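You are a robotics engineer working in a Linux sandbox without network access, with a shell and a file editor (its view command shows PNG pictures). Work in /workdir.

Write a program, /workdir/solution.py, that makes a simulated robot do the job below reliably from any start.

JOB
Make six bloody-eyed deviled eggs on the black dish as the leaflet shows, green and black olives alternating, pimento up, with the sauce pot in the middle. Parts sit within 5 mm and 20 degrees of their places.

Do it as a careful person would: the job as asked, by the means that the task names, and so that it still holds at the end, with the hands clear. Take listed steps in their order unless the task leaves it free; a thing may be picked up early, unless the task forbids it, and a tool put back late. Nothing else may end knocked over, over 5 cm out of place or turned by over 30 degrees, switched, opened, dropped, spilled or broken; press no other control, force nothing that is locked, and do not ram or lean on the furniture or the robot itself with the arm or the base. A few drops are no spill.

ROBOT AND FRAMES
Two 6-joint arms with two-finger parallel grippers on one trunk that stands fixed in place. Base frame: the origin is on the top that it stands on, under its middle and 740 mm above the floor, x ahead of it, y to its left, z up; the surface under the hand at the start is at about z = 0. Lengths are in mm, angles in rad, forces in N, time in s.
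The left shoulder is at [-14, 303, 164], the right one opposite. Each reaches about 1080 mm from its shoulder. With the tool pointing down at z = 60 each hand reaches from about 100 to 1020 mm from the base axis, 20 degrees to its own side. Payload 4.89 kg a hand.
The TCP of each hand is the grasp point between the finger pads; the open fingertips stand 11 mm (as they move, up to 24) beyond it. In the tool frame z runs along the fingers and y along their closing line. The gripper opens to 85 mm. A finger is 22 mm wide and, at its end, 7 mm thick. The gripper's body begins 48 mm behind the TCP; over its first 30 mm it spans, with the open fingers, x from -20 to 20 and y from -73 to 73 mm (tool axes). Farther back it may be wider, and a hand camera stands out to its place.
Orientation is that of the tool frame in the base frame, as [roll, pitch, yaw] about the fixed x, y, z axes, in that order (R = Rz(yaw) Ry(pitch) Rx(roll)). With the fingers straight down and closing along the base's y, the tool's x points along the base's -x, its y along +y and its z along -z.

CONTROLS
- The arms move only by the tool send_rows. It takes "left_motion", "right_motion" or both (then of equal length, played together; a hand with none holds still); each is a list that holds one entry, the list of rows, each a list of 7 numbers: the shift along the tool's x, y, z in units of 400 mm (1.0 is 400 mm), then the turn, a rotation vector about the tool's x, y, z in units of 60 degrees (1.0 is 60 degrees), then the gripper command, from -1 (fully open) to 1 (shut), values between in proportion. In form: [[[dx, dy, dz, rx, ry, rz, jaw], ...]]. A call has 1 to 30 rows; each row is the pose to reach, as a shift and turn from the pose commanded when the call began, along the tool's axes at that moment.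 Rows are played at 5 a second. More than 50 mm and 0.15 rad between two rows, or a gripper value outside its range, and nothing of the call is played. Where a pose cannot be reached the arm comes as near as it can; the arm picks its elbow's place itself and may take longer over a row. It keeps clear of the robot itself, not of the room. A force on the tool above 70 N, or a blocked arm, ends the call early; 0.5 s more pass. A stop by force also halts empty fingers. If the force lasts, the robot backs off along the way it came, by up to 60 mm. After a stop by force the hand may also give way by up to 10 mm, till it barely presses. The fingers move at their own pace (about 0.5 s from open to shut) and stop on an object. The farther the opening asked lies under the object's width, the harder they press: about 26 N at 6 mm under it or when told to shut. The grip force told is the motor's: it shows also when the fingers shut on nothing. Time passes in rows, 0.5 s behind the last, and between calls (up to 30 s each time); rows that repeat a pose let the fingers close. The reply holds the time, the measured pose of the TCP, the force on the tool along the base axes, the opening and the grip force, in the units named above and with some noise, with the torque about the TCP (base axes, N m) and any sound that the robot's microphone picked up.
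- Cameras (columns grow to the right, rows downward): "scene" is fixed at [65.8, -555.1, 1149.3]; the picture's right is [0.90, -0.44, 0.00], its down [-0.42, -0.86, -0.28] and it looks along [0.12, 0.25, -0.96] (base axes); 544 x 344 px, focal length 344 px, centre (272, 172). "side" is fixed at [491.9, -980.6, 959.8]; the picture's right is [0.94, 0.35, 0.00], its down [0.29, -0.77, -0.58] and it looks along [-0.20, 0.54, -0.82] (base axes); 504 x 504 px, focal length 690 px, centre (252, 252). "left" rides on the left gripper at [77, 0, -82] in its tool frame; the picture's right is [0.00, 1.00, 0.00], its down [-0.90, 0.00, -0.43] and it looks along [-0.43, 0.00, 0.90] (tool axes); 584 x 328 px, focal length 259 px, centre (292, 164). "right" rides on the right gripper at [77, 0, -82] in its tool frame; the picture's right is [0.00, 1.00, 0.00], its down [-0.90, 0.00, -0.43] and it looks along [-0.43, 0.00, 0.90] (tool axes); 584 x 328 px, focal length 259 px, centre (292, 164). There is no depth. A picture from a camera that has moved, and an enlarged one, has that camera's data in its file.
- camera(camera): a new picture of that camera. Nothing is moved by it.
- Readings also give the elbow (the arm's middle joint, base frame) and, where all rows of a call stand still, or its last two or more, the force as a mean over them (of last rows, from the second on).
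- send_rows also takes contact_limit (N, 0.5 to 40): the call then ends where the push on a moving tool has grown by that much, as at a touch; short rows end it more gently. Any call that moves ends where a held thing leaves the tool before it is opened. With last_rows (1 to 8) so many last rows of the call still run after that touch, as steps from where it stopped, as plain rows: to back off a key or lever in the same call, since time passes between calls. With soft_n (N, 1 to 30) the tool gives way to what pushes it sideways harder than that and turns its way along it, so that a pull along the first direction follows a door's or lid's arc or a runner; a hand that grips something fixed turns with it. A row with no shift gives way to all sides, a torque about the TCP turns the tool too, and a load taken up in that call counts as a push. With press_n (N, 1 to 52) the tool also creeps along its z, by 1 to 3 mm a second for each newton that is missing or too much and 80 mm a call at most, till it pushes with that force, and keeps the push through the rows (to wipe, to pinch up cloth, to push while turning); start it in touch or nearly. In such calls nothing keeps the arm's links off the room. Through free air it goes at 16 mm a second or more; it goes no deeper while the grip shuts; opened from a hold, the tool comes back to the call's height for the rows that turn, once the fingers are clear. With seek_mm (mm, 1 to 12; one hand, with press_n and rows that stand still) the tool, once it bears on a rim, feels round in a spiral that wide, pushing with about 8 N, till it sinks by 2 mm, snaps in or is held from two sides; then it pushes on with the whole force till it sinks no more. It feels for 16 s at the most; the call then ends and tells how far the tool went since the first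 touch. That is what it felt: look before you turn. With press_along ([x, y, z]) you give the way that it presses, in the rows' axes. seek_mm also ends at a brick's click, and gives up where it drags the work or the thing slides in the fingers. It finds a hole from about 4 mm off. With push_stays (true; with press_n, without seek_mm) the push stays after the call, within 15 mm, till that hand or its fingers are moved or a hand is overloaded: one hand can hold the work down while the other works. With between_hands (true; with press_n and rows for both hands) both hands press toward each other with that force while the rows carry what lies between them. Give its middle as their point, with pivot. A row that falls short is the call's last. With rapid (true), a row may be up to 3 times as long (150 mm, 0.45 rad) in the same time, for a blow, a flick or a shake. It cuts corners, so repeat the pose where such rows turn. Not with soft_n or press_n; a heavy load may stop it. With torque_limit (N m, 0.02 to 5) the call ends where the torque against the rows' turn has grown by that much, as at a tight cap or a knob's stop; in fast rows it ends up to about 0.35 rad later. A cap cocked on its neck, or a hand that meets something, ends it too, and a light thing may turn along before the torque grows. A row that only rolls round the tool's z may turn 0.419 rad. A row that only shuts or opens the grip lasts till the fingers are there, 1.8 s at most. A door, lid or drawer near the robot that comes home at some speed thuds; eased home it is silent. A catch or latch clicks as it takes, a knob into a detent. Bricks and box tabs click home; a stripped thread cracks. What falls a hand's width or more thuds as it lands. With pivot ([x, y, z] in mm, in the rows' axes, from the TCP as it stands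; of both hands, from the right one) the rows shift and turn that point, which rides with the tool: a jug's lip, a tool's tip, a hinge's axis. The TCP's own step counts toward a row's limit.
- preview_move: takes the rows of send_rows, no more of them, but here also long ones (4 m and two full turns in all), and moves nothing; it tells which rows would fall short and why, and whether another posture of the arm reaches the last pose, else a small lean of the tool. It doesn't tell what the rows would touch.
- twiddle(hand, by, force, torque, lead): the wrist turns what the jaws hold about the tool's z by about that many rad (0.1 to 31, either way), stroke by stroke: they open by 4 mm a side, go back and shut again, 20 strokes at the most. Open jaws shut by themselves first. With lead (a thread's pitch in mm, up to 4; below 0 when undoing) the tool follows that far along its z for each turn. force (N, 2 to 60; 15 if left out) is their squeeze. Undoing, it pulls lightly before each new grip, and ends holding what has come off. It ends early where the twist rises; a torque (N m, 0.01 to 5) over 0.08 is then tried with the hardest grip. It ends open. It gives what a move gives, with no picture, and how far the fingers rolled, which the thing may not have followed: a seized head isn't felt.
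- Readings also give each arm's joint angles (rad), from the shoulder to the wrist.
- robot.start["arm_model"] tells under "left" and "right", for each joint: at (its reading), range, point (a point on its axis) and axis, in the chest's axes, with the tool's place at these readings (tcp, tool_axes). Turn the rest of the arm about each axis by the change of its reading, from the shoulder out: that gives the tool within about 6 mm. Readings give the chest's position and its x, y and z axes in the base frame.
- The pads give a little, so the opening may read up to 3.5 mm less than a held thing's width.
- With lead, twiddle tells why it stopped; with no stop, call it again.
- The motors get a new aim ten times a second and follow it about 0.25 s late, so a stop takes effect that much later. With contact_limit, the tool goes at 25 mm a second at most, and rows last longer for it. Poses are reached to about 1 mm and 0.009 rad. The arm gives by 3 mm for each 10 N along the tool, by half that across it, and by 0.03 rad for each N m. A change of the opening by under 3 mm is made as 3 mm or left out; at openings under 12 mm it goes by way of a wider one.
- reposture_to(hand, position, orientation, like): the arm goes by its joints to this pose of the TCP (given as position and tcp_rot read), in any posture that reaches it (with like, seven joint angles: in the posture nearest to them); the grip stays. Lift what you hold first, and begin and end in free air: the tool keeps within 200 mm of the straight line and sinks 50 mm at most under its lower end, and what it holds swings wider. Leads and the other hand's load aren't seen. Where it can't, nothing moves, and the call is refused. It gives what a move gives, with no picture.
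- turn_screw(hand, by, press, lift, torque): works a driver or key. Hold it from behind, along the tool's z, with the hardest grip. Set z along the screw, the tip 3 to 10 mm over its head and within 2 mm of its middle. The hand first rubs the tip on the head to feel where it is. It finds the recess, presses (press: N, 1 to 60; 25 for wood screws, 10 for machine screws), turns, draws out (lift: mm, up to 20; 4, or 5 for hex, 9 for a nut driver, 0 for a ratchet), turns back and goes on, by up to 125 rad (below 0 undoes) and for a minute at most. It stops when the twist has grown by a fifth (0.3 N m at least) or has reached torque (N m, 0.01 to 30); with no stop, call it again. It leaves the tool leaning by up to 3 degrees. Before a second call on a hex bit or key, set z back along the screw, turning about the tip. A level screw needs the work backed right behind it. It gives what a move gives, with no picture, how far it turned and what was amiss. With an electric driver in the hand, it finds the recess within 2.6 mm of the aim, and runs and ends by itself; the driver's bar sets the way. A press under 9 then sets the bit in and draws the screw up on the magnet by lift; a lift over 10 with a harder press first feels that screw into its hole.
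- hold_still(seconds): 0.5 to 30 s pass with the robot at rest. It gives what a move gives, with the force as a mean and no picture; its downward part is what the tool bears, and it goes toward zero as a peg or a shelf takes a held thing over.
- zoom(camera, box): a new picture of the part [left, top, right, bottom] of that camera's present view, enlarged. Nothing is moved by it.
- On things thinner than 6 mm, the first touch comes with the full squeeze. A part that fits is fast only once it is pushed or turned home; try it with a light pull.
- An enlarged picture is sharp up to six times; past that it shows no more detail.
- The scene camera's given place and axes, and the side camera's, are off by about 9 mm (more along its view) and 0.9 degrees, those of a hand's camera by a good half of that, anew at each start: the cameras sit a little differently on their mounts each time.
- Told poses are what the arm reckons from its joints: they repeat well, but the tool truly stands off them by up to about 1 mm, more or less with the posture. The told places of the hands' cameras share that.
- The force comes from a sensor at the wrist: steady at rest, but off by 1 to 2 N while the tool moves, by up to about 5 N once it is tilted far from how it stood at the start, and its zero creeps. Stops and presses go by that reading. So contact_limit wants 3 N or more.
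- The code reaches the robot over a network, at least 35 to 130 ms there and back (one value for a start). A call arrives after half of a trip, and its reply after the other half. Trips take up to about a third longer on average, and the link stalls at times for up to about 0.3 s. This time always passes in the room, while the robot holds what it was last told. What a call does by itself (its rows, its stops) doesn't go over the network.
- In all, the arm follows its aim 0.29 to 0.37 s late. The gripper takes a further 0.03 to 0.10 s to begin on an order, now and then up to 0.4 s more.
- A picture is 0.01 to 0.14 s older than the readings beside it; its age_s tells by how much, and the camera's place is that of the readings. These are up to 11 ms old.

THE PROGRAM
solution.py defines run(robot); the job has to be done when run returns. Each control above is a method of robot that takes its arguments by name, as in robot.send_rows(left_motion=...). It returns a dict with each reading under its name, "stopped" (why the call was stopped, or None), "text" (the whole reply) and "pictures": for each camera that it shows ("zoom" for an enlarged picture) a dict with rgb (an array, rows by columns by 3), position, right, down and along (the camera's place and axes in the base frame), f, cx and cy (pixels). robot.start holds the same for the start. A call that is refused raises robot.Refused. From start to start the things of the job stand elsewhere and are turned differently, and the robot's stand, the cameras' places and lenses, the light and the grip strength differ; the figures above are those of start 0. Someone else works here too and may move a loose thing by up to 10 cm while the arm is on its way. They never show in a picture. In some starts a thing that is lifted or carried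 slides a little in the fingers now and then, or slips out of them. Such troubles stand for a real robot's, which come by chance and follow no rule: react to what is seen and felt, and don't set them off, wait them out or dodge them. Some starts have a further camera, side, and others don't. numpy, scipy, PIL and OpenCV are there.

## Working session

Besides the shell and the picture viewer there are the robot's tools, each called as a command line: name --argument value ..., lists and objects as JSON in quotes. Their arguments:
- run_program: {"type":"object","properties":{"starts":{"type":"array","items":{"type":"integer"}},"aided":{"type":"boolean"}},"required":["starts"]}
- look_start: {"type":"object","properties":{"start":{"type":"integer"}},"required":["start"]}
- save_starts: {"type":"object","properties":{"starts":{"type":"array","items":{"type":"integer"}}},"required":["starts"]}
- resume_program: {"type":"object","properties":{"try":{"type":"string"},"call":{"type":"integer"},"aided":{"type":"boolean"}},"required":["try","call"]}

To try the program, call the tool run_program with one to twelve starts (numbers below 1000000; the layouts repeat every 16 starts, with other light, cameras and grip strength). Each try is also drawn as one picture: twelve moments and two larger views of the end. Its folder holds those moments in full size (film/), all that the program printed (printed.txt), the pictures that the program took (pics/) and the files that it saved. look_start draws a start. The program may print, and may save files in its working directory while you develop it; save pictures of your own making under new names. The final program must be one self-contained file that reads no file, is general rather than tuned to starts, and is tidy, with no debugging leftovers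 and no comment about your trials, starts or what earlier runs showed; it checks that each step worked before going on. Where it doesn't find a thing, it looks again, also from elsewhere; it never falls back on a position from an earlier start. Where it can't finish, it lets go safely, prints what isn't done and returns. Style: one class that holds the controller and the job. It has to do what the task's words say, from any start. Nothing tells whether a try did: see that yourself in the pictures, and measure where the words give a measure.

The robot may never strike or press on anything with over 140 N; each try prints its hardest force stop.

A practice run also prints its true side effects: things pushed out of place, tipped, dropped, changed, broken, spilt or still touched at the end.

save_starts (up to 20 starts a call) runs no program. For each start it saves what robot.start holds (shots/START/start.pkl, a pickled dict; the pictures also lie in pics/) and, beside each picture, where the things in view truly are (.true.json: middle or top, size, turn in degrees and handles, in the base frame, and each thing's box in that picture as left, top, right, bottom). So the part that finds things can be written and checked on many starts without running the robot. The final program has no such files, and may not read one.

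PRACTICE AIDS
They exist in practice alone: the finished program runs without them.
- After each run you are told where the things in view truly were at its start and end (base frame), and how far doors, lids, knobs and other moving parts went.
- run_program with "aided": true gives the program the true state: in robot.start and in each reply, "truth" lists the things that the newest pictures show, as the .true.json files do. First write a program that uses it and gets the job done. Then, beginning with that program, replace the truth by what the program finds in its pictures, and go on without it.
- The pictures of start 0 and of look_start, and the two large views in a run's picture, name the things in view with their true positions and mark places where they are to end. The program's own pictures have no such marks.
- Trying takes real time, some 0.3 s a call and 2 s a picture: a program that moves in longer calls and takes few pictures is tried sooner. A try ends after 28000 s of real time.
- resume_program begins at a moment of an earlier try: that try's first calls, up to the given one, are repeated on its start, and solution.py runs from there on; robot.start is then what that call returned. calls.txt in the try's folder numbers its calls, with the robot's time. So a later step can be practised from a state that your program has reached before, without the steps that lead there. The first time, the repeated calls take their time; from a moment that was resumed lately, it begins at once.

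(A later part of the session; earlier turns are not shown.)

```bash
        """Whether a part at a pose is well within what its place allows."""
        error = inverse(self.dish @ place.frame) @ frame
        askew = abs(np.sin(heading(error))) if place.kind is EGG else 0
        return np.linalg.norm(error[:3, 3]) < 3.5 and np.hypot(slant(error), askew) < 0.22

    # ------------------------------------------------------------------------ moving

    def fail_at(self, tool, reason):
        self.failed_poses.append(tool)
        raise RuntimeError(reason)

    def play(self, path, hand="right", **options):
        """Plays poses as rows, till they end or are stopped."""
        jaw = 1 - 2 * float(self.opening) / WIDE_OPEN
        for first in range(0, len(path), 20):
            back = inverse(self.tool(hand))
            rows = [(untwist(back @ row) / ROW_UNITS).tolist() + [jaw] for row in path[first:first + 20]]
            self.reading = self.robot.send_rows(**{hand + "_motion": [rows]}, **options)
            if self.held and self.reading["right_grasp_force"] < 0.7:
                self.lose_hold()
            if self.reading["stopped"]:
                return

    def follow(self, path):
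        goal = path[-1]
        self.play(path + [goal])
        if np.linalg.norm((goal - self.tool())[:3, 3]) > 4 or angle_between(goal, self.tool()) > 0.04:
            self.fail_at(goal, f"the hand did not arrive ({self.reading['stopped']})")

    def move(self, goal, step=25):
        self.follow(sweep(self.tool(), goal, step))

    def rise(self, height):
        self.play(sweep(self.tool(), shift(z=height) @ self.tool(), 25))

    def lower(self, goal, step):
        """Goes to goal, but stops at a touch; gives how far short it stopped."""
        self.play(sweep(self.tool(), goal, step), contact_limit=3.5)
        return np.linalg.norm((goal - self.tool())[:3, 3])

    def set_opening(self, opening):
        self.opening = min(opening, WIDE_OPEN)
        self.play([self.tool()] * 3)

    def travel(self, goal):
        """Goes to goal by the first way that keeps well clear of everything."""
        start, boxes, obstacles = self.tool(), self.boxes(), self.obstacles()
        ends = [(end[:3, 3], clearance(end, boxes, obstacles, self.wall)) for end in (start, goal)]

        def lack(row):
            wanted = min(18, *(room - 2 + 0.1 * np.linalg.norm(row[:3, 3] - end) for end, room in ends))
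            return wanted - clearance(row, boxes, obstacles, self.wall)

        best = (np.inf, None)
        for way in detours(start, goal):
            path = []
            for here, there in zip(way, way[1:]):
                if not np.allclose(here, there):
                    path += sweep(here, there, 30 if self.held else 40) + [there]
            best = min(best, (max(map(lack, path or [goal])), path[:-1] or [goal]), key=lambda entry: entry[0])
            if best[0] <= 0:
                break
        if best[0] > 10:
            self.fail_at(goal, "there is no clear way")
        self.follow(best[1])

    def make_room(self):
        """Lifts both hands and takes the left one out of the way."""
        left = self.tool("left")
        stops = [left[:3, 3], (left[0, 3] - 30, left[1, 3], max(left[2, 3], 380)), (400, 520, 420)]
        path = []
        for here, there in zip(stops, stops[1:]):
            count = int(np.linalg.norm(np.subtract(there, here)) / 40) + 2
            path += [pose(point, left[:3, :3]) for point in np.linspace(here, there, count)]
        self.play(path, "left")
        if gap(self.tool("left"), path[-1]) > 50:
            raise RuntimeError("the left hand is in the way")
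        self.rise(max(380 - self.tool()[2, 3], 0))

    # ------------------------------------------------------------------------ looking

    def picture(self, point=None, span=None, past_load=True):
        """The right camera's view, or as much of it as shows span mm round a point."""
        tool = self.tool()
        hidden = list(corners(hand_boxes(self.reading["right_opening"])[:3]))
        if self.held and past_load:
            hidden.append(hull(self.held.kind, self.held.hold))
        if point is None:
            picture = self.robot.camera(camera="right")["pictures"]["right"]
        else:
            x, y, depth = carry(inverse(tool @ self.camera @ self.mount), point)
            size = self.frame_size * np.clip(span * self.focal / depth / self.frame_size[1], 0.25, 1)
            corner = (self.frame_size - size) / 2 + np.array([x, y]) * self.focal / depth
            corner = np.clip(corner, 0, self.frame_size - size)
            box = np.round(np.r_[corner, corner + size]).astype(int).tolist()
            picture = self.robot.zoom(camera="right", box=box)["pictures"]["zoom"]
        return mount_view(make_view(picture, tool, hidden), self.mount)

    def aimed(self, point, distance, yaw, lean, side=0.0):
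        """The tool pose from which the camera sees a point clear of the fingers."""
        camera = downward(bearing(point) + yaw, lean) @ self.camera
        ray = camera[:3, :3] @ unit(np.array([side, -0.15, 1]))
        return pose(point - distance * ray, camera[:3, :3]) @ inverse(self.camera)

    def stereo_pair(self, tool, baseline, obstacles):
        """Two pictures from either side of a pose; None if there is no room for that."""
        left, right = tool @ shift(y=-baseline / 2), tool @ shift(y=baseline / 2)
        if not (self.is_free(left, obstacles) and self.is_free(right, obstacles)):
            return None
        backwards = gap(self.tool(), right) < gap(self.tool(), left)
        self.travel(right if backwards else left)
        first = self.picture()
        self.move(left if backwards else right)
        return (self.picture(), first) if backwards else (first, self.picture())

    def look_round(self, point, distance):
        """Stereo pairs of a point from two different sides, with nothing in the way."""
        obstacles, pairs, options = self.obstacles(), [], []
        for further, *aim in itertools.product(
                (1, 1.3, 1.7), (0, -0.6, 0.6, -1.3, 1.3, -2.1), (0, 0.2, 0.45, 0.7), (0, -0.3, 0.3)):
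            tool = self.aimed(point, further * distance, *aim)
            eye = (tool @ self.camera)[:3, 3]
            room = obstacles.query(np.linspace(point, eye, 12)[4:], distance_upper_bound=30)[0].min()
            options.append((3 * further * distance + 20 * max(30 - room, 0), tool, unit(eye - point)))
        while options and len(pairs) < 2:
            now, pair = self.tool(), None
            options.sort(key=lambda option: option[0] + 0.2 * gap(now, option[1])
                         + 100 * angle_between(now, option[1]))
            while options and not pair:
                _, tool, side = options.pop(0)
                pair = self.stereo_pair(tool, 0.17 * distance, obstacles)
            if pair:
                pairs.append(pair)
                options = [option for option in options if option[2] @ side < 0.92]
        if not pairs:
            raise RuntimeError("there is no room to look")
        return pairs

    def survey(self):
        """Takes a stereo pair at each station, keeping clear of what the earlier ones showed.

        Each further survey is made from a little elsewhere.
        """
        offset = min(self.surveys, 1) * carry(turn(z=2.4 * self.surveys), (45, 0, 15))
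        self.surveys += 1
        self.set_opening(WIDE_OPEN)
        pairs = []
        for position, yaw, lean in STATIONS:
            obstacles = self.obstacles()
            for rise in (0, 80, 160):
                tool = pose(position + offset + rise * UP) @ downward(yaw, lean)
                pair = self.stereo_pair(tool, 50, obstacles)
                if pair:
                    pairs.append(pair)
                    self.cloud = np.vstack([self.cloud, columns([standing_points(pair)])])
                    break
        return pairs

    def map_obstacles(self, pairs, middle, reach):
        """Adds what the pairs show near middle, apart from dish and parts, to the obstacles."""
        new = columns([standing_points(pair) for pair in pairs])
        self.cloud = np.vstack([self.cloud, new[np.linalg.norm(new[:, :2] - middle, axis=1) < reach]])
        self.clear_cloud(self.dish, DISH_RADIUS + 6, np.inf)
        for part in self.parts():
            self.note(part)

    def clear_cloud(self, frame, reach, top):
        beside = np.linalg.norm(self.cloud[:, :2] - frame[:2, 3], axis=1) > reach
        self.cloud = self.cloud[beside | (self.cloud[:, 2] > top)]

    def note(self, part):
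        """Takes a part out of the unknown obstacles; the room reaches at least to behind it."""
        self.clear_cloud(part.pose, part.kind.size[0] / 2 + 9, part.pose[2, 3] + 40)
        self.wall = max(self.wall, part.pose[0, 3] + 85)

    def calibrate(self, views):
        """Finds how the camera sits on its mount, from how yolks and olives look from all sides."""
        things = [(kind, frame) for kind in (YOLK, OLIVE) for _, frame
                  in self.candidates(views, kind, kind.patterns[0], TABLE_MIDDLE, TABLE_RADIUS, 0)[:6]]
        if len(things) < 4:
            raise RuntimeError("the tray is not to be seen")
        middle = np.median([frame[:3, 3] for _, frame in things], axis=0)
        obstacles, close = self.obstacles(), []
        for aim in CALIBRATION:
            tool = self.aimed(middle, *aim)
            if self.is_free(tool, obstacles):
                self.travel(tool)
                close.append(self.picture(middle, 200))
        for _ in range(2):
            sightings = []
            for (number, (kind, frame)), view in itertools.product(enumerate(things), close + views[::2]):
                spots = spot(view, kind.patterns[0], kind.size[2] + 4, frame[:2, 3], 18)
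                if spots:
                    start = max(spots, key=lambda entry: entry[0])[1]
                    found, agreed = fit([view], kind.rim + kind.hollow, start, (5, 5, 3, 1e-3, 1e-3, 1e-3))
                    if agreed > 0.5:
                        sightings.append((view, number, project(view, found[:3, 3])))
            if len(sightings) < 25:
                raise RuntimeError("too little is seen to calibrate the camera")
            self.mount, miss = solve_mount(sightings, [frame[:3, 3] for _, frame in things])
            for view in close + views:
                mount_view(view, self.mount)
        if miss > 0.6:
            raise RuntimeError("the camera's calibration is unsure")
        return close

    def candidates(self, views, kind, pattern, middle, reach, least=0.38):
        """What shows a pattern and has a kind's outlines, and is not known yet; likeliest first."""
        height = kind.size[2]
        known = [part.pose for part in self.parts() if part.kind is kind]
        found = []
        for _, frame in sight(views, pattern, height + 3, middle, reach):
            levels = [contrast(view, pattern, frame) for view in views]
            level = np.median([value for value in levels if value is not None] or [0])
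            if level > 0.8 * pattern.least and all(gap(frame, other) > 0.7 * kind.size[1] for other in known):
                found.append((level, frame))
        ranked = []
        for level, frame in sorted(found, key=lambda entry: -entry[0])[:14]:
            on_dish = self.dish is not None and gap(frame, self.dish) < DISH_RADIUS
            frame[2, 3] = np.clip(frame[2, 3], height, height + (42 if on_dish else 9))
            enough = 0 if pattern is kind.patterns[0] else 0.55
            frame, agreed = measure(nearest(views, frame[:3, 3], 5), kind, frame, enough)
            if agreed >= least:
                ranked.append((agreed + 0.7 * level, frame))
        return sorted(ranked, key=lambda entry: -entry[0])

    def discover(self, views, middle, reach):
        """Adds the parts that the pictures show and that are not accounted for."""
        for kind in (EGG, YOLK, OLIVE, POT):
            for pattern in kind.patterns:
                wanted = self.missing(kind)
                if wanted > 0:
                    for _, frame in self.candidates(views, kind, pattern, middle, reach)[:wanted]:
                        part = SimpleNamespace(kind=kind, pose=frame, colour="",
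                                               tint=tint(nearest(views, frame[:3, 3], 8), frame))
                        self.loose.append(part)
                        self.note(part)
        self.sort_olives()

    def sort_olives(self):
        """Tells the loose olives' colours: by their rank if all are accounted for, else each by itself."""
        olives = sorted((part for part in self.loose if part.kind is OLIVE), key=lambda part: -part.tint)
        new = [part for part in olives if not part.colour]
        greens = 3 - sum(part.colour == "green" for part in self.parts() + [self.held] * bool(self.held))
        for rank, part in enumerate(new):
            is_green = part.tint > 0.52 if self.missing(OLIVE) else rank < greens
            part.colour = "green" if is_green else "black"

    def dish_outlines(self):
        """What is to be seen of the dish and the egg halves in it."""
        outlines = DISH_RIM + ([] if self.steps[-1][0].part else DISH_MIDDLE)
        for place in self.steps[0]:
            outlines = outlines + (moved(EGG.rim, place.part.seat) if place.part
                                   else moved(WELL, place.below.frame))
        return outlines

    def set_dish(self, frame):
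        self.dish = frame
        for place in self.places:
            if place.part:
                place.part.pose = frame @ place.part.seat

    def find_dish(self, views, middle, reach):
        """Finds the dish in pictures, then measures it from close by."""
        outlines, slack = self.dish_outlines(), (8, 8, 1, 1e-3, 1e-3, 0.1)
        former = 0 if self.dish is None else heading(self.dish)
        for _, frame in sight(views, DISH_PATTERN, DISH_TOP, middle, reach)[:3]:
            frame = shift(*frame[:2, 3], DISH_TOP)
            frame, _ = fit(nearest(views, frame[:3, 3], 5), DISH_RIM, frame, slack, (16, 12, 8, 5, 3, 2))
            close = singly(self.look_round(frame[:3, 3], 270))
            frame, _ = fit(close, DISH_RIM, frame, slack, (8, 5, 3, 2))
            yaw = max(np.radians(np.arange(-180, 180, 2)), key=lambda yaw: agreement(
                trace_all(close, outlines[2:], frame @ turn(z=former + yaw), 2)) - 0.03 * abs(yaw))
            frame, agreed = fit(close, outlines, frame @ turn(z=former + yaw), slack)
            if agreed > 0.5:
                return self.set_dish(frame)
        raise RuntimeError("the dish is not to be seen")

    def track_dish(self, views):
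        """Measures the dish anew; if it is not where it was, looks for it and gives False."""
        frame, agreed = fit(views, self.dish_outlines(), self.dish, (3, 3, 0.1, 1e-3, 1e-3, 0.05))
        if agreed > 0.4:
            self.set_dish(frame)
        else:
            self.find_dish(singly(self.look_round(self.dish[:3, 3], 380)), self.dish[:2, 3], 200)
        return agreed > 0.4

    def take_stock(self):
        """Finds the dish, the loose parts and the obstacles all over the table."""
        pairs = self.survey()
        views = singly(pairs)
        if self.dish is None:
            views = views + self.calibrate(views)
        self.find_dish(views, TABLE_MIDDLE, TABLE_RADIUS)
        self.loose = []
        self.discover(views, TABLE_MIDDLE, TABLE_RADIUS)
        self.cloud = self.cloud[:0]
        self.map_obstacles(pairs, TABLE_MIDDLE, TABLE_RADIUS + 150)

    def search(self, frame):
        """Looks for missing parts round where one was last."""
        point = np.r_[frame[:2, 3], 20]
        self.discover(singly(self.look_round(point, 300)), point[:2], 220)

    def examine(self, part):
        """Measures a loose part from close by, and what stands round it; gives the pictures."""
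        pairs = self.look_round(part.pose[:3, 3], 170)
        frame, agreed = measure(singly(pairs), part.kind, part.pose, 0.85)
        if agreed < 0.58:
            self.lose_sight(part)
        part.pose = frame
        self.map_obstacles(pairs, frame[:2, 3], 100)
        return singly(pairs)

    def verify(self, place):
        """Looks closely at the top part of a place; it is loose again unless it sits right."""
        part, place.part = place.part, None
        self.loose.append(part)
        self.examine(part)
        self.book(place, part)

    def book(self, place, part):
        if not self.sits(place, part.pose):
            raise RuntimeError(f"the {part.kind.name} does not sit right")
        self.strike(part)
        part.seat, place.part = inverse(self.dish) @ part.pose, part

    def lose_sight(self, part):
        self.strike(part)
        self.last_seen = part.pose
        raise RuntimeError(f"the {part.kind.name} is not where it was")

    def lose_hold(self):
        part, self.held = self.held, None
        self.last_seen = self.tool()
        raise RuntimeError(f"the {part.kind.name} slipped out")

    # ------------------------------------------------------------------------ planning

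    def burden(self, tool, opening, obstacles):
        """How awkward it is to work at a pose; infinite where it is not possible."""
        arm = posture(tool)
        if arm is None or posture(shift(z=HOVER + 5) @ tool) is None:
            return np.inf
        room = clearance(tool, hand_boxes(opening), obstacles, self.wall, working=True)
        if room < 2.5:
            return np.inf
        return (0.12 * abs(arm.roll + 0.4) + 2 * ramp(room, 12, 2) ** 2 + 0.5 * ramp(arm.spare, 6, 0)
                + 3 * self.distrust(tool))

    def best_setting(self, kind, seat, held_by, width, obstacles):
        """How best to turn a part on its seat, with the tool at held_by: the burden and the angle."""
        angles = (0, np.pi) if kind is EGG else np.radians(np.arange(0, 360, 15))
        return min((self.burden(seat @ turn(z=angle) @ held_by, width + 8, obstacles), angle)
                   for angle in angles)

    def best_grip(self, part, place):
        """The grip that suits both taking a part and setting it in a place: its cost and itself."""
        obstacles, seat = self.obstacles(part, place.below.part), self.dish @ place.frame
        settings, best = {}, (np.inf, None)
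        for grip in grips(part.kind):
            if grip.cost >= best[0]:
                break
            if grip.family not in settings:
                settings[grip.family], _ = self.best_setting(part.kind, seat, grip.tool, grip.width, obstacles)
            cost = grip.cost + settings[grip.family]
            if cost < best[0]:
                cost += self.burden(part.pose @ grip.tool, grip.width + 11, obstacles)
                best = min(best, (cost, grip), key=lambda entry: entry[0])
        return best

    def plan_grip(self, part, place):
        """The best grip; failing that, one that feels its way through the doubtful points near the part."""
        for reach, top in ((0, 0), (60, 30), (45, 100)):
            self.clear_cloud(part.pose, reach, top)
            _, grip = self.best_grip(part, place)
            if grip:
                return grip
        raise RuntimeError(f"the {part.kind.name} cannot be gripped")

    def choose(self, place):
        """The loose part for a place: one that lies on the dish, else a handy one near the arm."""
        fitting = [part for part in self.loose if part.kind is place.kind and part.colour == place.colour]
        fitting.sort(key=lambda part: radius(part.pose))
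        stray = [part for part in fitting if gap(part.pose, self.dish) < DISH_RADIUS]
        if stray or place.kind is not EGG:
            return (stray + fitting + [None])[0]
        return min(fitting, key=lambda part: self.best_grip(part, place)[0], default=None)

    def next_place(self):
        """The empty place of the earliest step that is nearest to the arm."""
        for step in self.steps:
            empty = [place for place in step if not place.part]
            if empty:
                return min(empty, key=lambda place: radius(self.dish @ place.frame))
        return None

    def before(self, tool):
        """A pose over a working pose, from which the camera sees past the held part."""
        obstacles, behind = self.obstacles(), unit(tool[:3, 0] * (1, 1, 0))
        for back, rise in ((32, HOVER), (32, 70), (15, 70), (15, 110), (0, 110)):
            over = pose(rise * UP - back * behind) @ tool
            if self.is_free(over, obstacles):
                return over
        return shift(z=HOVER) @ tool

    # ------------------------------------------------------------------------ handling

    def pick(self, part, grip, views):
        kind, outlines = part.kind, part.kind.rim + part.kind.hollow
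        self.opening = grip.width + 11
        tool = part.pose @ grip.tool
        away = unit(UP - tool[:3, 1] * tool[2, 1])
        self.travel(pose(HOVER * away) @ tool)
        view = self.picture(part.pose[:3, 3], kind.size[0] + 30)
        frame, _ = fit(views + [view], outlines, part.pose, (2, 2, 2, 1e-3, 1e-3, 0.1), (2, 1.2, 1))
        if agreement(trace_all([view], outlines, frame, 1.5)) < 0.4:
            self.lose_sight(part)
        part.pose, tool = frame, frame @ grip.tool
        self.move(pose((kind.depth + 7) * away) @ tool)
        if self.lower(tool, 3.5) > 3:
            self.fail_at(tool, f"the fingers met something at the {kind.name}")
        self.squeeze(kind, grip.width)
        self.strike(part)
        part.hold, part.width = inverse(self.tool()) @ part.pose, grip.width
        part.hold[1, 3] = 0
        self.held = part
        self.move(shift(z=HOVER) @ self.tool(), 15)

    def squeeze(self, kind, width):
        """Shuts the fingers no harder than it takes to hold soft food."""
        opening = width - kind.squeeze
        for _ in range(5):
            self.set_opening(opening)
            force = self.reading["right_grasp_force"]
            if force > 3.2:
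                return
            opening -= min((4.8 - force) / 4, 0.9)
            self.set_opening(width + 4)
        raise RuntimeError(f"the fingers found no {kind.name}")

    def check_hold(self):
        """Measures how the part lies between the fingers, along which it may have slid or tipped."""
        part, tool = self.held, self.tool()
        view = self.picture(carry(tool, part.hold[:3, 3]), part.kind.size[0] + 30, past_load=False)
        slides = sorted(itertools.product((0, -4, 4), (0, 4, 8), (0, -0.3, 0.3)), key=np.count_nonzero)
        starts = [tool @ pose(part.hold[:3, 3] + (x, 0, z)) @ turn(y=tip) @ pose(rotation=part.hold[:3, :3])
                  for x, z, tip in slides]
        frame, agreed = best_fit([view], part.kind.rim + part.kind.hollow, starts, (2, 2, 2, 0.1, 0.1, 0.1), 0.8)
        if agreed > 0.5:
            part.hold = inverse(tool) @ frame

    def check_seat(self, place):
        """The pose that the held part is to have in its place; None if the hand had to go and look."""
        view, support = self.picture(), place.below.part
        if not self.track_dish([view]):
            return None
        seat = self.dish @ place.frame
        if support:
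            outlines = support.kind.rim + support.kind.hollow
            frame, agreed = fit([view], outlines, support.pose, (2, 2, 0.3, 0.02, 0.02, 0.05))
            if agreed > 0.5:
                support.pose = frame
            elif not support.doubted:
                support.doubted = True
                self.verify(place.below)
                return None
            seat[:2, 3] = support.pose[:2, 3]
        return seat

    def set_down(self, place):
        part = self.held
        for _ in range(4):
            seat, obstacles = self.dish @ place.frame, self.obstacles(place.below.part)
            burden, angle = self.best_setting(part.kind, seat, inverse(part.hold), part.width, obstacles)
            if burden == np.inf:
                break
            self.travel(self.before(seat @ turn(z=angle) @ inverse(part.hold)))
            self.check_hold()
            seat = self.check_seat(place)
            if seat is not None:
                tool = seat @ turn(z=angle) @ inverse(part.hold)
                self.move(shift(z=30) @ tool)
                if self.sink(tool) < 3:
                    return self.release()
                self.rise(HOVER)
        raise RuntimeError(f"the {part.kind.name} cannot be brought to its place")

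    def sink(self, tool):
        self.move(shift(z=13) @ tool)
        return self.lower(shift(z=0.3) @ tool, 1.6)

    def release(self):
        part, self.held = self.held, None
        part.pose, part.doubted = self.tool() @ part.hold, False
        self.loose.append(part)
        self.set_opening(part.width + 8)
        self.rise(70)

    def confirm(self, place, part):
        """Books a part as done if it sits in its place; if not, it stays loose."""
        kind = part.kind
        view = self.picture(part.pose[:3, 3], kind.size[0] + 40)
        frame, agreed = fit([view], kind.rim + kind.hollow, part.pose, (3, 3, 1, 0.1, 0.1, 0.1))
        if agreed > 0.72 and self.sits(place, frame):
            part.pose = frame
        else:
            self.examine(part)
        self.book(place, part)

    def fill(self, place):
        part = self.choose(place)
        if part is None:
            self.take_stock()
            raise RuntimeError(f"a {place.kind.name} was missing")
        views = self.examine(part)
        self.pick(part, self.plan_grip(part, place), views)
        self.set_down(place)
        self.confirm(place, part)

    def inspect(self):
        """Looks the finished dish over: olives that sit right bear out what is under them."""
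        views = singly(self.look_round(self.dish[:3, 3] + 20 * UP, 220))
        self.track_dish(views)
        for place in self.places:
            if place.kind in (OLIVE, POT):
                frame, agreed = measure(views, place.kind, place.part.pose, 0.6)
                if agreed < 0.55 or not self.sits(place, frame):
                    self.verify(place)

    def recover(self):
        """Puts back what the hand holds, lifts it, and looks for what has gone astray."""
        if self.held:
            tool = self.held.pose @ inverse(self.held.hold)
            self.travel(shift(z=HOVER) @ tool)
            self.sink(tool)
            self.release()
        elif self.tool()[2, 3] < 75:
            self.set_opening(self.opening + 8)
            self.rise(60)
        if self.last_seen is not None:
            frame, self.last_seen = self.last_seen, None
            self.search(frame)

    def withdraw(self):
        """Sets down what the hand still holds right where it is, and lifts the hand clear."""
        if self.held:
            drop = (self.tool() @ self.held.hold)[2, 3] - self.held.kind.size[2]
            self.lower(shift(z=-drop) @ self.tool(), 4)
            self.release()
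        self.rise(max(250 - self.tool()[2, 3], 0))

    def make(self):
        for setbacks in range(MOST_SETBACKS):
            try:
                if setbacks:
                    self.recover()
                if self.dish is None:
                    self.make_room()
                    self.take_stock()
                while self.next_place():
                    self.fill(self.next_place())
                self.inspect()
                break
            except (RuntimeError, self.robot.Refused) as trouble:
                print("Setback:", trouble)
        with contextlib.suppress(RuntimeError, self.robot.Refused):
            self.withdraw()
        for place in self.places:
            if not place.part:
                print("Not done: a place lacks its", f"{place.colour} {place.kind.name}".strip())


def run(robot):
    DeviledEggMaker(robot).make()
E
python3 - <<'E'
def sub(p,a,b):
    s=open(p).read(); assert s.count(a)>=1,(p,a); open(p,'w').write(s.replace(a,b))
a='/workdir/src/a_head.py'
sub(a,'import functools','import contextlib\nimport functools')
sub(a,'def downward(','''def angle_between(a, b):
    return np.arccos(np.clip((np.sum(a[:3, :3] * b[:3, :3]) - 1) / 2, -1, 1))


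def downward(''')
sub(a,'def ramp(values, low, high):\n    return np.clip((values - low) / (high - low), 0, 1)','def ramp(value, zero_at, one_at):\n    return np.clip((value - zero_at) / (one_at - zero_at), 0, 1)')
sub('/workdir/src/e_job.py','if place.kind in (OLIVE, POT):','if place.kind is OLIVE or place.kind is POT:')
z='/workdir/src/z_dev.py'
sub(z,'_PICS = []','_PICS = []; _PF = open("pics.pkl", "wb")')
sub(z,'''        _PICS.append(dict(picture,''','''        _PICS.append(0); _pickle.dump(dict(picture,''')
sub(z,'''"look_round")][-2:]))''','''"look_round")][-2:]), _PF); _PF.flush()''')
sub(z,'dict(pics=_PICS, cloud','dict(cloud')
sub(z,'''_log("END cpu %.0f" % _time.process_time())''','''import resource; _log("END cpu %.0f" % _time.process_time(), "rss", resource.getrusage(0).ru_maxrss // 1024)''')
sub(z,'''        _log("!!", *a,''','''        if not str(a[0]).startswith("Not done"): _log("!!", *a,''')
sub(z,'''    if "file" in k or not str(a[0]).startswith("Not done"): _print(*a, **k)''','''    if "file" in k: _print(*a, **k)''')
sub(z,'''def run(robot):''','''_bf = best_fit
def best_fit(*a, **k):
    r = _bf(*a, **k); _FITS.append(r); return r
_wrap("inspect", lambda s, r: _log("INSPECTED", ["%.2f" % a for a in _MEAS[-7:]], "pic", len(_PICS)))
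_MEAS = []
_m2 = measure
def measure(*a, **k):
    r = _m2(*a, **k); _MEAS.append(r[1]); return r
def run(robot):''')
sub(z,'''        import resource;''','''        _sys.stdout.write("placed %d setbacks %d\\n" % (sum(bool(p.part) for p in job.places), open("log.txt").read().count("!!")))
        import resource;''')
l='/workdir/lib.py'
sub(l,'''def data(run): return pickle.load(open(f'/workdir/runs/{run}/data.pkl','rb'))''','''def data(run):
    import os
    f=f'/workdir/runs/{run}/data.pkl'; D=pickle.load(open(f,'rb')) if os.path.exists(f) else {}
    if 'pics' not in D:
        D['pics']=[]; f=open(f'/workdir/runs/{run}/pics.pkl','rb')
        try:
            while 1: D['pics'].append(pickle.load(f))
        except Exception: pass
    return D
def tile(v,T,lines=(),mm=30,size=260,gain=1):
    u=project(v,T[:3,3]); r=mm*v.f/np.linalg.norm(v.camera[:3,3]-T[:3,3]); k=size/(2*r)
    M=np.array([[k,0,size/2-k*u[0]],[0,k,size/2-k*u[1]]])
    im=cv2.warpAffine(np.clip(v.rgb*float(gain),0,255).astype(np.uint8),M,(size,size),flags=cv2.INTER_CUBIC)
    for l in lines:
        for q in project(v,carry(T,l.points)): cv2.circle(im,tuple(np.round(M@np.r_[q,1]).astype(int)),1,(0,255,255),-1)
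    return im''')
sub(l,'''    p=D['pics'][i]; return mount_view(make_view(p,p['tool'],p['hidden']),D['pics'][-1]['mount'])''','''    p=D['pics'][i]; v=mount_view(make_view(p,p['tool'],p['hidden']),D['pics'][-1]['mount']); v.rgb=p['rgb']; return v''')
E
./build.sh; cat > t1.py <<'E'
from lib import *
import resource
D=data('013_start5')
vs=[view(D,i) for i in (94,95,96,97)]
t=time.time(); T,a=measure(vs,YOLK,shift(189.7,-451.3,27.1),0.85); print(P(T),a,time.time()-t)
vs=[view(D,i) for i in (102,103,104,105)]
t=time.time(); T,a=measure(vs,YOLK,shift(273,-158,42),0.85); print(P(T),a,time.time()-t)
class R: start=pickle.load(open('shots/5/start.pkl','rb'))
for run in ('013_start5','013_start1','013_start15'):
    D=data(run); J=DeviledEggMaker(R); J.dish=D['dish']
    n=[i for i,p in enumerate(D['pics']) if p['by'][-1] in('survey','calibrate')]
    vs=[view(D,i) for i in n]; del D; t=time.time()
    J.discover(vs,TABLE_MIDDLE,TABLE_RADIUS); print(len(vs),len(J.loose),time.time()-t)
    print([(p.kind.name[0]+p.colour[:1],*p.pose[:3,3].round().astype(int).tolist(),int(np.degrees(slant(p.pose)))) for p in J.loose])
    t=time.time(); print(len(standing_points(vs[:2])),len(standing_points(vs[1::-1])),time.time()-t)
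print(resource.getrusage(0).ru_maxrss/1024)
E
python3 t1.py
```

```text
1418 solution.py
(187.4 -452.3 25.5 | yaw -0.0 tilt 0.0) 0.906392694063927 0.1979830265045166
(270.5 -159.9 41.4 | yaw -2.1 tilt 22.6) 0.639618138424821 1.8660428524017334
34 19 13.256975412368774
[('e', 118, -26, 19, 0), ('e', 177, -203, 20, 0), ('e', 320, 146, 28, 0), ('e', 496, 149, 20, 0), ('e', 114, -121, 19, 0), ('e', 390, 61, 29, 0), ('y', 244, -327, 25, 0), ('y', 244, -389, 25, 0), ('y', 185, -328, 25, 0), ('y', 245, -451, 25, 0), ('y', 186, -390, 25, 0), ('y', 187, -453, 24, 0), ('og', 339, -444, 17, 0), ('og', 338, -388, 17, 0), ('og', 292, -333, 17, 0), ('ob', 338, -332, 17, 0), ('ob', 293, -445, 17, 0), ('ob', 292, -389, 17, 0), ('s', 553, -427, 36, 0)]
15913 15447 0.1980295181274414
33 19 15.218404531478882
[('e', 178, -203, 19, 0), ('e', 322, 109, 28, 0), ('e', 157, -44, 19, 0), ('e', 131, 115, 19, 0), ('e', 451, 105, 28, 0), ('e', 607, 139, 18, 0), ('y', 192, -294, 25, 0), ('y', 254, -353, 26, 0), ('y', 257, -415, 26, 0), ('y', 199, -418, 26, 0), ('y', 250, -291, 25, 0), ('y', 196, -356, 26, 0), ('og', 299, -294, 17, 0), ('og', 348, -348, 17, 0), ('og', 351, -404, 17, 0), ('ob', 302, -351, 17, 0), ('ob', 345, -292, 17, 0), ('ob', 305, -406, 17, 0), ('s', 454, -286, 36, 0)]
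18047 17919 0.3061530590057373
34 19 24.76278257369995
[('e', 445, -330, 20, 0), ('e', 471, -146, 28, 0), ('e', 177, -95, 20, 0), ('e', 328, -179, 28, 0), ('e', 449, -434, 20, 0), ('e', 365, -28, 23, 30), ('y', 229, -547, 26, 0), ('y', 287, -546, 26, 0), ('y', 288, -608, 26, 0), ('y', 230, -609, 26, 0), ('y', 289, -670, 26, 0), ('y', 231, -671, 26, 0), ('og', 335, -551, 18, 0), ('og', 383, -662, 18, 0), ('og', 382, -606, 18, 0), ('ob', 336, -607, 17, 0), ('ob', 337, -663, 18, 0), ('ob', 381, -550, 17, 0), ('s', 115, -548, 37, 0)]
15810 16016 0.27124595642089844
367.046875
```

```bash
cd /workdir && ls && cat build.sh && wc -l src/* && cat src/a_head.py src/b_vision.py
```

```text
__pycache__
build.sh
cals.pkl
dev.py
explore_base.py
kin.py
lib.py
log.txt
old_collect.py
pics
runs
sheet.py
shots
solution.py
src
src_v1
start0
t1.py
t2.py
t3.py
t_cal.py
t_col.py
t_disc.py
t_fing.py
t_geo.py
t_model.py
t_pot.py
t_self.py
t_self2.py
t_self3.py
t_self4.py
t_self5.py
t_self6.py
t_sift.py
t_spot.py
t_stereo.py
t_tilt.py
t_wall.py
view
#!/bin/bash
cd /workdir; cat src/[a-e]_*.py > solution.py
[ "$1" = final ] || cat src/z_dev.py >> solution.py
python3 -m py_compile solution.py && wc -l solution.py
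   89 src/a_head.py
  339 src/b_vision.py
   71 src/c_things.py
  164 src/d_arm.py
  675 src/e_job.py
   80 src/z_dev.py
 1418 total
"""Six bloody-eyed deviled eggs on the black dish, made with the right hand.

Lengths are in mm and angles in rad. A pose is a 4 x 4 matrix in the base frame. The frame of a
part lies in the middle of its top face, z up; that of an egg has x along its long axis.
"""
import contextlib
import functools
import itertools
from collections import namedtuple
from types import SimpleNamespace

import cv2
import numpy as np
from scipy import ndimage
from scipy.optimize import least_squares
from scipy.spatial import cKDTree
from scipy.spatial.transform import Rotation

UP = np.array([0.0, 0.0, 1.0])


# ---------------------------------------------------------------------------- poses

def pose(position=(0, 0, 0), rotation=None):
    result = np.eye(4)
    result[:3, 3] = position
    if rotation is not None:
        result[:3, :3] = rotation
    return result


def shift(x=0.0, y=0.0, z=0.0):
    return pose((x, y, z))


def turn(x=0.0, y=0.0, z=0.0):
    return twist((0, 0, 0, x, y, z))


def twist(six):
    """The pose of a shift and a rotation vector."""
    return pose(six[:3], cv2.Rodrigues(np.array(six[3:], float))[0])


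def untwist(frame):
    return np.r_[frame[:3, 3], Rotation.from_matrix(frame[:3, :3]).as_rotvec()]


def inverse(frame):
    return pose(-frame[:3, 3] @ frame[:3, :3], frame[:3, :3].T)


def carry(frame, points):
    return np.asarray(points, float) @ frame[:3, :3].T + frame[:3, 3]


def unit(vectors):
    return vectors / np.linalg.norm(vectors, axis=-1, keepdims=True)


def heading(frame):
    return np.arctan2(frame[1, 0], frame[0, 0])


def slant(frame):
    """The angle between a frame's z and the vertical."""
    return np.arccos(np.clip(frame[2, 2], -1, 1))


def levelled(frame):
    return pose(frame[:3, 3]) @ turn(z=heading(frame))


def gap(a, b):
    """The level distance between two poses."""
    return np.linalg.norm(a[:2, 3] - b[:2, 3])


def angle_between(a, b):
    return np.arccos(np.clip((np.sum(a[:3, :3] * b[:3, :3]) - 1) / 2, -1, 1))


def downward(yaw, lean):
    """A tool that points down. At yaw 0 its camera is on the -x side; a lean lifts that side."""
    return turn(z=yaw) @ turn(y=np.pi + lean)


def ramp(value, zero_at, one_at):
    return np.clip((value - zero_at) / (one_at - zero_at), 0, 1)


# ---------------------------------------------------------------------------- pictures

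LOG_SCALE = 8192

# The channels in which things show, from the logarithms of red / green, of green / blue and of light.
CHANNELS = {
    "red": lambda red, yellow, light: red,
    "yellow": lambda red, yellow, light: yellow,
    "light": lambda red, yellow, light: light,
    "pink": lambda red, yellow, light: np.clip(red, -0.05, 0.6),
    "crimson": lambda red, yellow, light: np.clip(red - 0.6 * yellow, -0.1, 0.5),
    "amber": lambda red, yellow, light: np.clip(
        yellow + np.minimum(red, 0.1) - 2 * np.maximum(red - 0.25, 0), 0.2, 1),
    "dark": lambda red, yellow, light: 2 * np.clip(red, -0.2, 0) - light,
}


def make_view(picture, tool, hidden):
    """A hand camera's picture. hidden: convex bodies in the tool frame that block the sight."""
    told = pose(picture["position"], np.c_[picture["right"], picture["down"], picture["along"]])
    smooth = cv2.GaussianBlur(np.asarray(picture["rgb"], np.float32), (0, 0), 0.6)
    return SimpleNamespace(
        logs=(LOG_SCALE * np.log(smooth + 10)).astype(np.uint16), told=told, camera=told, tool=tool,
        hidden=hidden, free=None, f=picture["f"], size=smooth.shape[1::-1],
        centre=np.array([picture["cx"], picture["cy"]]) - 0.5)


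def mount_view(view, mount):
    """Corrects the camera's place by its mounting error and marks the pixels that see the room."""
    view.camera = view.told @ mount
    view.free = np.full(view.size[::-1], 255, np.uint8)
    for body in view.hidden:
        outline = np.round(project(view, carry(view.tool, body))).astype(np.int32)
        cv2.fillConvexPoly(view.free, cv2.convexHull(outline), 0)
    return view


def lens(view):
    return np.array([[view.f, 0, view.centre[0]], [0, view.f, view.centre[1]], [0, 0, 1]])


def project(view, points):
    local = carry(inverse(view.camera), points)
    return local[..., :2] / np.maximum(local[..., 2:], 1) * view.f + view.centre


def sample(image, pixels, border=cv2.BORDER_REPLICATE):
    flat = np.clip(pixels, -9999, 9999).astype(np.float32).reshape(len(pixels), -1, 2)
    values = cv2.remap(image, flat, None, cv2.INTER_LINEAR, borderMode=border)
    return values.reshape(pixels.shape[:-1] + image.shape[2:])


def in_channel(logs, channel):
    red, green, blue = np.moveaxis(logs.astype(np.float32) / LOG_SCALE, -1, 0)
    return CHANNELS[channel](red - green, green - blue, (red + green + blue) / 3)


def tone(view, channel, points):
    """A channel's values where the picture shows points."""
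    return in_channel(sample(view.logs, project(view, points)), channel)


def visible(view, points):
    return sample(view.free, project(view, points), cv2.BORDER_CONSTANT) == 255


# An outline is an edge of a thing: its points, its outward normals, the colour channel that shows
# it, the sign of the step outwards (0: either), and the slopes of the line of sight towards the
# normal between which it can be seen.
Outline = namedtuple("Outline", "points normals channel sign slopes")


def ring(a, b, z, channel, sign=0, slopes=(-9, 9), count=48):
    angles = np.linspace(0, 2 * np.pi, count, endpoint=False)
    cos, sin = np.cos(angles), np.sin(angles)
    return Outline(np.c_[a * cos, b * sin, np.full(count, z)],
                   unit(np.c_[b * cos, a * sin, np.zeros(count)]), channel, sign, slopes)


def moved(outlines, frame):
    return [line._replace(points=carry(frame, line.points), normals=line.normals @ frame[:3, :3].T)
            for line in outlines]


LEAST_STEP = {"light": 0.05, "red": 0.08, "yellow": 0.1}


def trace(view, line, frame, reach):
    """Seeks the picture's edge near each point of an outline that is in sight.

    Gives for each point: itself, the way across the edge, how far that way the edge lies, whether
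    there is one, and the size of a pixel there.
    """
    points, normals = carry(frame, line.points), line.normals @ frame[:3, :3].T
    back = view.camera[:3, 3] - points
    rise = back @ frame[:3, 2]
    slope = np.sum(back * normals, axis=1) / np.maximum(rise, 1e-6)
    seen = (rise > 0.15 * np.linalg.norm(back, axis=1)) & (slope > line.slopes[0])
    seen &= (slope < line.slopes[1]) & visible(view, points)
    if not seen.any():
        return np.zeros((0, 9))
    along = np.cross(frame[:3, 2], normals[seen])
    across = unit(np.cross(along, back[seen]))
    pixel = max(np.mean(-back[seen] @ view.camera[:3, 2]) / view.f, 0.15)
    reach = max(reach, 1.5 * pixel)
    steps = np.arange(-int(reach / pixel) - 4, int(reach / pixel) + 5) * pixel
    comb = (points[seen, None, None] + steps[:, None, None] * across[:, None, None]
            + np.array([-1.5, 0, 1.5])[:, None] * pixel * along[:, None, None])
    profile = tone(view, line.channel, comb).mean(axis=2)
    step = 3.5 * ndimage.gaussian_filter1d(profile, 1.1, axis=1, order=1, mode="nearest")
    step = line.sign * step if line.sign else np.abs(step)
    before, here, after = step[:, 2:-4], step[:, 3:-3], step[:, 4:-2]
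    peak = (here >= before) & (here > after) & (here > LEAST_STEP[line.channel])
    merit = peak * np.sqrt(np.abs(here)) * np.exp(-(steps[3:-3] / reach) ** 2)
    best = np.arange(len(merit)), merit.argmax(axis=1)
    bend = np.maximum(2 * here[best] - before[best] - after[best], 1e-6)
    offset = steps[3:-3][best[1]] + pixel * np.clip((after - before)[best] / (2 * bend), -1, 1)
    return np.c_[line.points[seen], across, offset, peak[best], np.full(len(offset), pixel)]


def agreement(edges):
    """The share of traced points whose edge lies where the outline says."""
    if len(edges) < 12:
        return 0.0
    return np.mean((edges[:, 7] > 0) & (np.abs(edges[:, 6]) < 0.35 + 0.6 * edges[:, 8]))


def trace_all(views, outlines, frame, reach):
    return np.vstack([trace(view, line, frame, reach) for view in views for line in outlines])


def fit(views, outlines, start, slack, reaches=(4, 3, 2, 1.2, 1)):
    """Moves a thing from start till its outlines lie on the pictures' edges.

    slack: how far it may plausibly be off along and about its own axes.
    Gives the pose and the agreement there.
    """
    frame, stiffness = start, np.diag(1 / np.square(slack))
    for reach in reaches:
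        edges = trace_all(views, outlines, frame, reach)
        edges = edges[edges[:, 7] > 0]
        points, across = edges[:, :3], edges[:, 3:6]
        goal = np.sum(carry(frame, points) * across, axis=1) + edges[:, 6]
        for tolerance in (reach, 0.6 * reach, 0.35 * reach, 0.25 * reach):
            error = goal - np.sum(carry(frame, points) * across, axis=1)
            local = across @ frame[:3, :3]
            slopes = np.c_[local, np.cross(points, local)]
            weights = 2 / (1 + (error / np.maximum(tolerance, edges[:, 8])) ** 2) ** 2
            strain = untwist(inverse(frame) @ start)
            frame = frame @ twist(np.linalg.solve(
                slopes.T * weights @ slopes + stiffness,
                slopes.T @ (weights * error) + stiffness @ strain))
    return frame, agreement(trace_all(views, outlines, frame, 1.5))


def best_fit(views, outlines, starts, slack, enough, best=(None, -1)):
    """The best of the fits from several starts; it ends early at one that agrees well enough."""
    for start in starts:
        if best[1] > enough:
            break
        best = max(best, fit(views, outlines, start, slack, (6, 4, 3, 2, 1.2, 1)), key=lambda found: found[1])
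    return best


# A pattern is a thing's colour seen from above: the channel, the half axes of ovals on which it is
# high and of those on which it is low, the least contrast between them, and the cell of the search.
Pattern = namedtuple("Pattern", "channel high low least cell")


@functools.lru_cache(maxsize=None)
def oval(a, b, count=32):
    return ring(a, b, 0, None, count=count).points


def contrast(view, pattern, frame):
    """How well a pattern shows at a pose; None where most of it is out of sight."""
    levels = []
    for size in pattern.high + pattern.low:
        points = carry(frame, oval(*size))
        seen = visible(view, points)
        if seen.mean() < 0.55:
            return None
        values = tone(view, pattern.channel, points[seen])
        levels.append(np.percentile(values, 30 if size in pattern.high else 70))
    return min(levels[:len(pattern.high)]) - max(levels[len(pattern.high):])


def plan_view(view, channel, corner, shape, cell):
    """A channel laid out on a level grid that begins at corner, and which of its cells are seen."""
    grid = np.c_[(0, cell, 0), (cell, 0, 0), corner - view.camera[:3, 3]]
    warp = functools.partial(cv2.warpPerspective, M=lens(view) @ view.camera[:3, :3].T @ grid,
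                             dsize=shape[::-1], flags=cv2.INTER_LINEAR | cv2.WARP_INVERSE_MAP)
    return warp(in_channel(view.logs, channel)), warp(view.free) == 255


def spot(view, pattern, z, middle, radius):
    """The places within radius of middle where one picture shows a pattern: [(contrast, pose)]."""
    half = int(max(max(pattern.low)) / pattern.cell) + 2
    margin = radius + half * pattern.cell
    under = view.camera[:2, 3] + 0.5 * view.camera[:2, 2] * view.camera[2, 3]
    low = np.maximum(np.subtract(middle, margin), under - 1.4 * view.camera[2, 3])
    high = np.minimum(np.add(middle, margin), under + 1.4 * view.camera[2, 3])
    if np.any(high - low < 2 * half * pattern.cell):
        return []
    shape = tuple(((high - low) / pattern.cell).astype(int).tolist())
    image, seen = plan_view(view, pattern.channel, np.r_[low, z], shape, pattern.cell)
    if not seen.any():
        return []
    image[~seen] = np.median(image[seen])

    def response(yaw):
        kernel = np.zeros((2 * half + 1, 2 * half + 1), np.float32)
        for sizes, sign in ((pattern.high, 1), (pattern.low, -1)):
            for size in sizes:
                cells = np.round(carry(turn(z=yaw), oval(*size, 96))[:, :2] / pattern.cell)
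                np.add.at(kernel, tuple(cells.astype(int).T + half), sign / 96 / len(sizes))
        return cv2.filter2D(image, -1, kernel, borderType=cv2.BORDER_REPLICATE)

    is_round = all(a == b for a, b in pattern.high)
    yaws = np.arange(1 if is_round else 8) * np.pi / 8
    scores = np.array([response(yaw) for yaw in yaws])
    score = cv2.GaussianBlur(scores.max(axis=0), (0, 0), 0.8)
    peaks = score == cv2.dilate(score, np.ones((half, half), np.uint8))
    found = []
    for i, j in zip(*np.nonzero(peaks & (score > pattern.least))):
        frame = shift(*(low + pattern.cell * np.array([i, j])), z) @ turn(z=yaws[scores[:, i, j].argmax()])
        if np.linalg.norm(frame[:2, 3] - middle) < radius:
            found.append((contrast(view, pattern, frame) or 0, frame))
    return [(value, frame) for value, frame in found if value > pattern.least]


def sight(views, pattern, z, middle, radius):
    """The things that show a pattern in two or more pictures, best first: [(weight, pose)].

    Their height comes from where the lines of sight meet.
    """
    spots = [(value, k, frame) for k, view in enumerate(views)
             for value, frame in spot(view, pattern, z, middle, radius)]
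    spots.sort(key=lambda entry: -entry[0])
    things = []
    while spots:
        first = spots[0][2]
        near = [gap(frame, first) < 10 + 2 * pattern.cell for _, _, frame in spots]
        group = {k: (value, frame) for (value, k, frame), close in zip(spots[::-1], near[::-1]) if close}
        spots = [entry for entry, close in zip(spots, near) if not close]
        if len(group) < 2:
            continue
        normal, goal = 1e-3 * np.outer(UP, UP), 1e-3 * z * UP
        for k, (_, frame) in group.items():
            ray = unit(frame[:3, 3] - views[k].camera[:3, 3])
            normal = normal + np.eye(3) - np.outer(ray, ray)
            goal = goal + frame[:3, 3] - ray * (ray @ frame[:3, 3])
        things.append((sum(value for value, _ in group.values()),
                       pose(np.linalg.solve(normal, goal), first[:3, :3])))
    return sorted(things, key=lambda thing: -thing[0])


def singly(pairs):
    return [view for pair in pairs for view in pair]


def stereo_points(first, second):
    """The points that two pictures agree on; the second is taken to the right of the first."""
    baseline = second.camera[:3, 3] - first.camera[:3, 3]
    right = unit(baseline)
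    down = unit(np.cross(first.camera[:3, 2], right))
    common = pose(first.camera[:3, 3], np.c_[right, down, np.cross(right, down)])
    size, most = first.size, 112
    images, free, slopes = [], [], []
    for view in (first, second):
        warp = lens(first) @ common[:3, :3].T @ view.camera[:3, :3] @ np.linalg.inv(lens(view))
        image = cv2.convertScaleAbs(np.exp(view.logs.astype(np.float32) / LOG_SCALE) - 10)
        image = cv2.warpPerspective(image, warp, size, borderMode=cv2.BORDER_REPLICATE)
        images.append(cv2.copyMakeBorder(image, 0, 0, most, 0, cv2.BORDER_CONSTANT))
        free.append(cv2.warpPerspective(cv2.erode(view.free, np.ones((9, 9))), warp, size))
        grey = np.log(cv2.cvtColor(image, cv2.COLOR_RGB2GRAY).astype(np.float32) + 20)
        slopes.append(cv2.Sobel(grey, -1, 1, 0) / 8)
    matcher = cv2.StereoSGBM_create(0, most, 5, P1=600, P2=4000, disp12MaxDiff=1, uniquenessRatio=12,
                                    speckleWindowSize=60, speckleRange=1, mode=cv2.STEREO_SGBM_MODE_HH4)
    disparity = matcher.compute(*images)[:, most:] / 16
    rows, columns = np.indices(disparity.shape)
    partner = np.dstack([columns - disparity, rows])
    here, there = slopes[0], sample(slopes[1], partner)
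    both, own, other = (cv2.blur(product, (7, 7)) for product in (here * there, here ** 2, there ** 2))
    good = (disparity > 8) & (np.abs(here) > 0.02) & (both > 0.8 * np.sqrt(np.abs(own * other)))
    good &= (free[0] == 255) & (sample(free[1], partner) == 255) & (partner[..., 0] > 4)
    rays = np.c_[columns[good], rows[good], np.ones(good.sum())] @ np.linalg.inv(lens(first)).T
    return carry(common, rays * (first.f * np.linalg.norm(baseline) / disparity[good])[:, None])


def standing_points(pair):
    """The points of a stereo pair that surely lie above the table and the flat things on it."""
    points = stereo_points(*pair)
    first, second = (view.camera[:3, 3] for view in pair)
    blur = np.sum((points - first) ** 2, axis=1) / (pair[0].f * np.linalg.norm(second - first))
    points = points[(points[:, 2] > 13 + 0.5 * blur) & (points[:, 2] < 400)]
    return points[cKDTree(points).query_ball_point(points, 6, return_length=True) >= 4]


def columns(clouds):
    """Points that fill the room under what two of the clouds, or a wide patch of one, show."""
    trees = [cKDTree(cloud) for cloud in clouds]
    kept = [np.zeros((0, 3))]
    for cloud in filter(len, clouds):
        witnesses = sum(np.isfinite(tree.query(cloud, distance_upper_bound=8)[0]) for tree in trees)
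        cells = tuple(((cloud - cloud.min(axis=0)) // 12).astype(int).T)
        filled = np.zeros(np.max(cells, axis=1) + 1, bool)
        filled[cells] = True
        patches = ndimage.label(filled, np.ones((3, 3, 3)))[0]
        wide = np.bincount(patches.ravel())[patches[cells]] > 40
        kept.append(cloud[(witnesses > 1) | wide & (cloud[:, 2] > 45)])
    tops = {}
    for x, y, z in sorted(np.vstack(kept).tolist(), key=lambda point: point[2]):
        cell = 5 if z < 60 else 10
        tops[round(x / cell) * cell, round(y / cell) * cell] = z
    return np.reshape([(x, y, z) for (x, y), top in tops.items()
                       for z in np.arange(top, 0, -12 - top / 20)], (-1, 3))


def solve_mount(sightings, places):
    """The camera's mounting error that lets the lines of sight to each thing meet.

    sightings: (view, the thing's number, its pixel). Gives the mount and the typical miss in mm.
    """
    def misses(unknown):
        mount, points = twist(unknown[:6]), unknown[6:].reshape(-1, 3)
        result = []
        for view, number, pixel in sightings:
            local = carry(inverse(view.told @ mount), points[number])
            result.append(local[:2] - local[2] * (pixel - view.centre) / view.f)
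        return np.concatenate(result)

    start = np.r_[np.zeros(6), np.ravel(places)]
    spread = np.r_[5, 5, 5, 0.01, 0.01, 0.01, np.full(len(start) - 6, 20)]
    best = least_squares(lambda unknown: np.r_[misses(unknown) / 0.25, (unknown - start) / spread],
                         start, x_scale=spread, loss="cauchy", f_scale=2, max_nfev=40).x
    return twist(best[:6]), np.median(np.abs(misses(best)))
```

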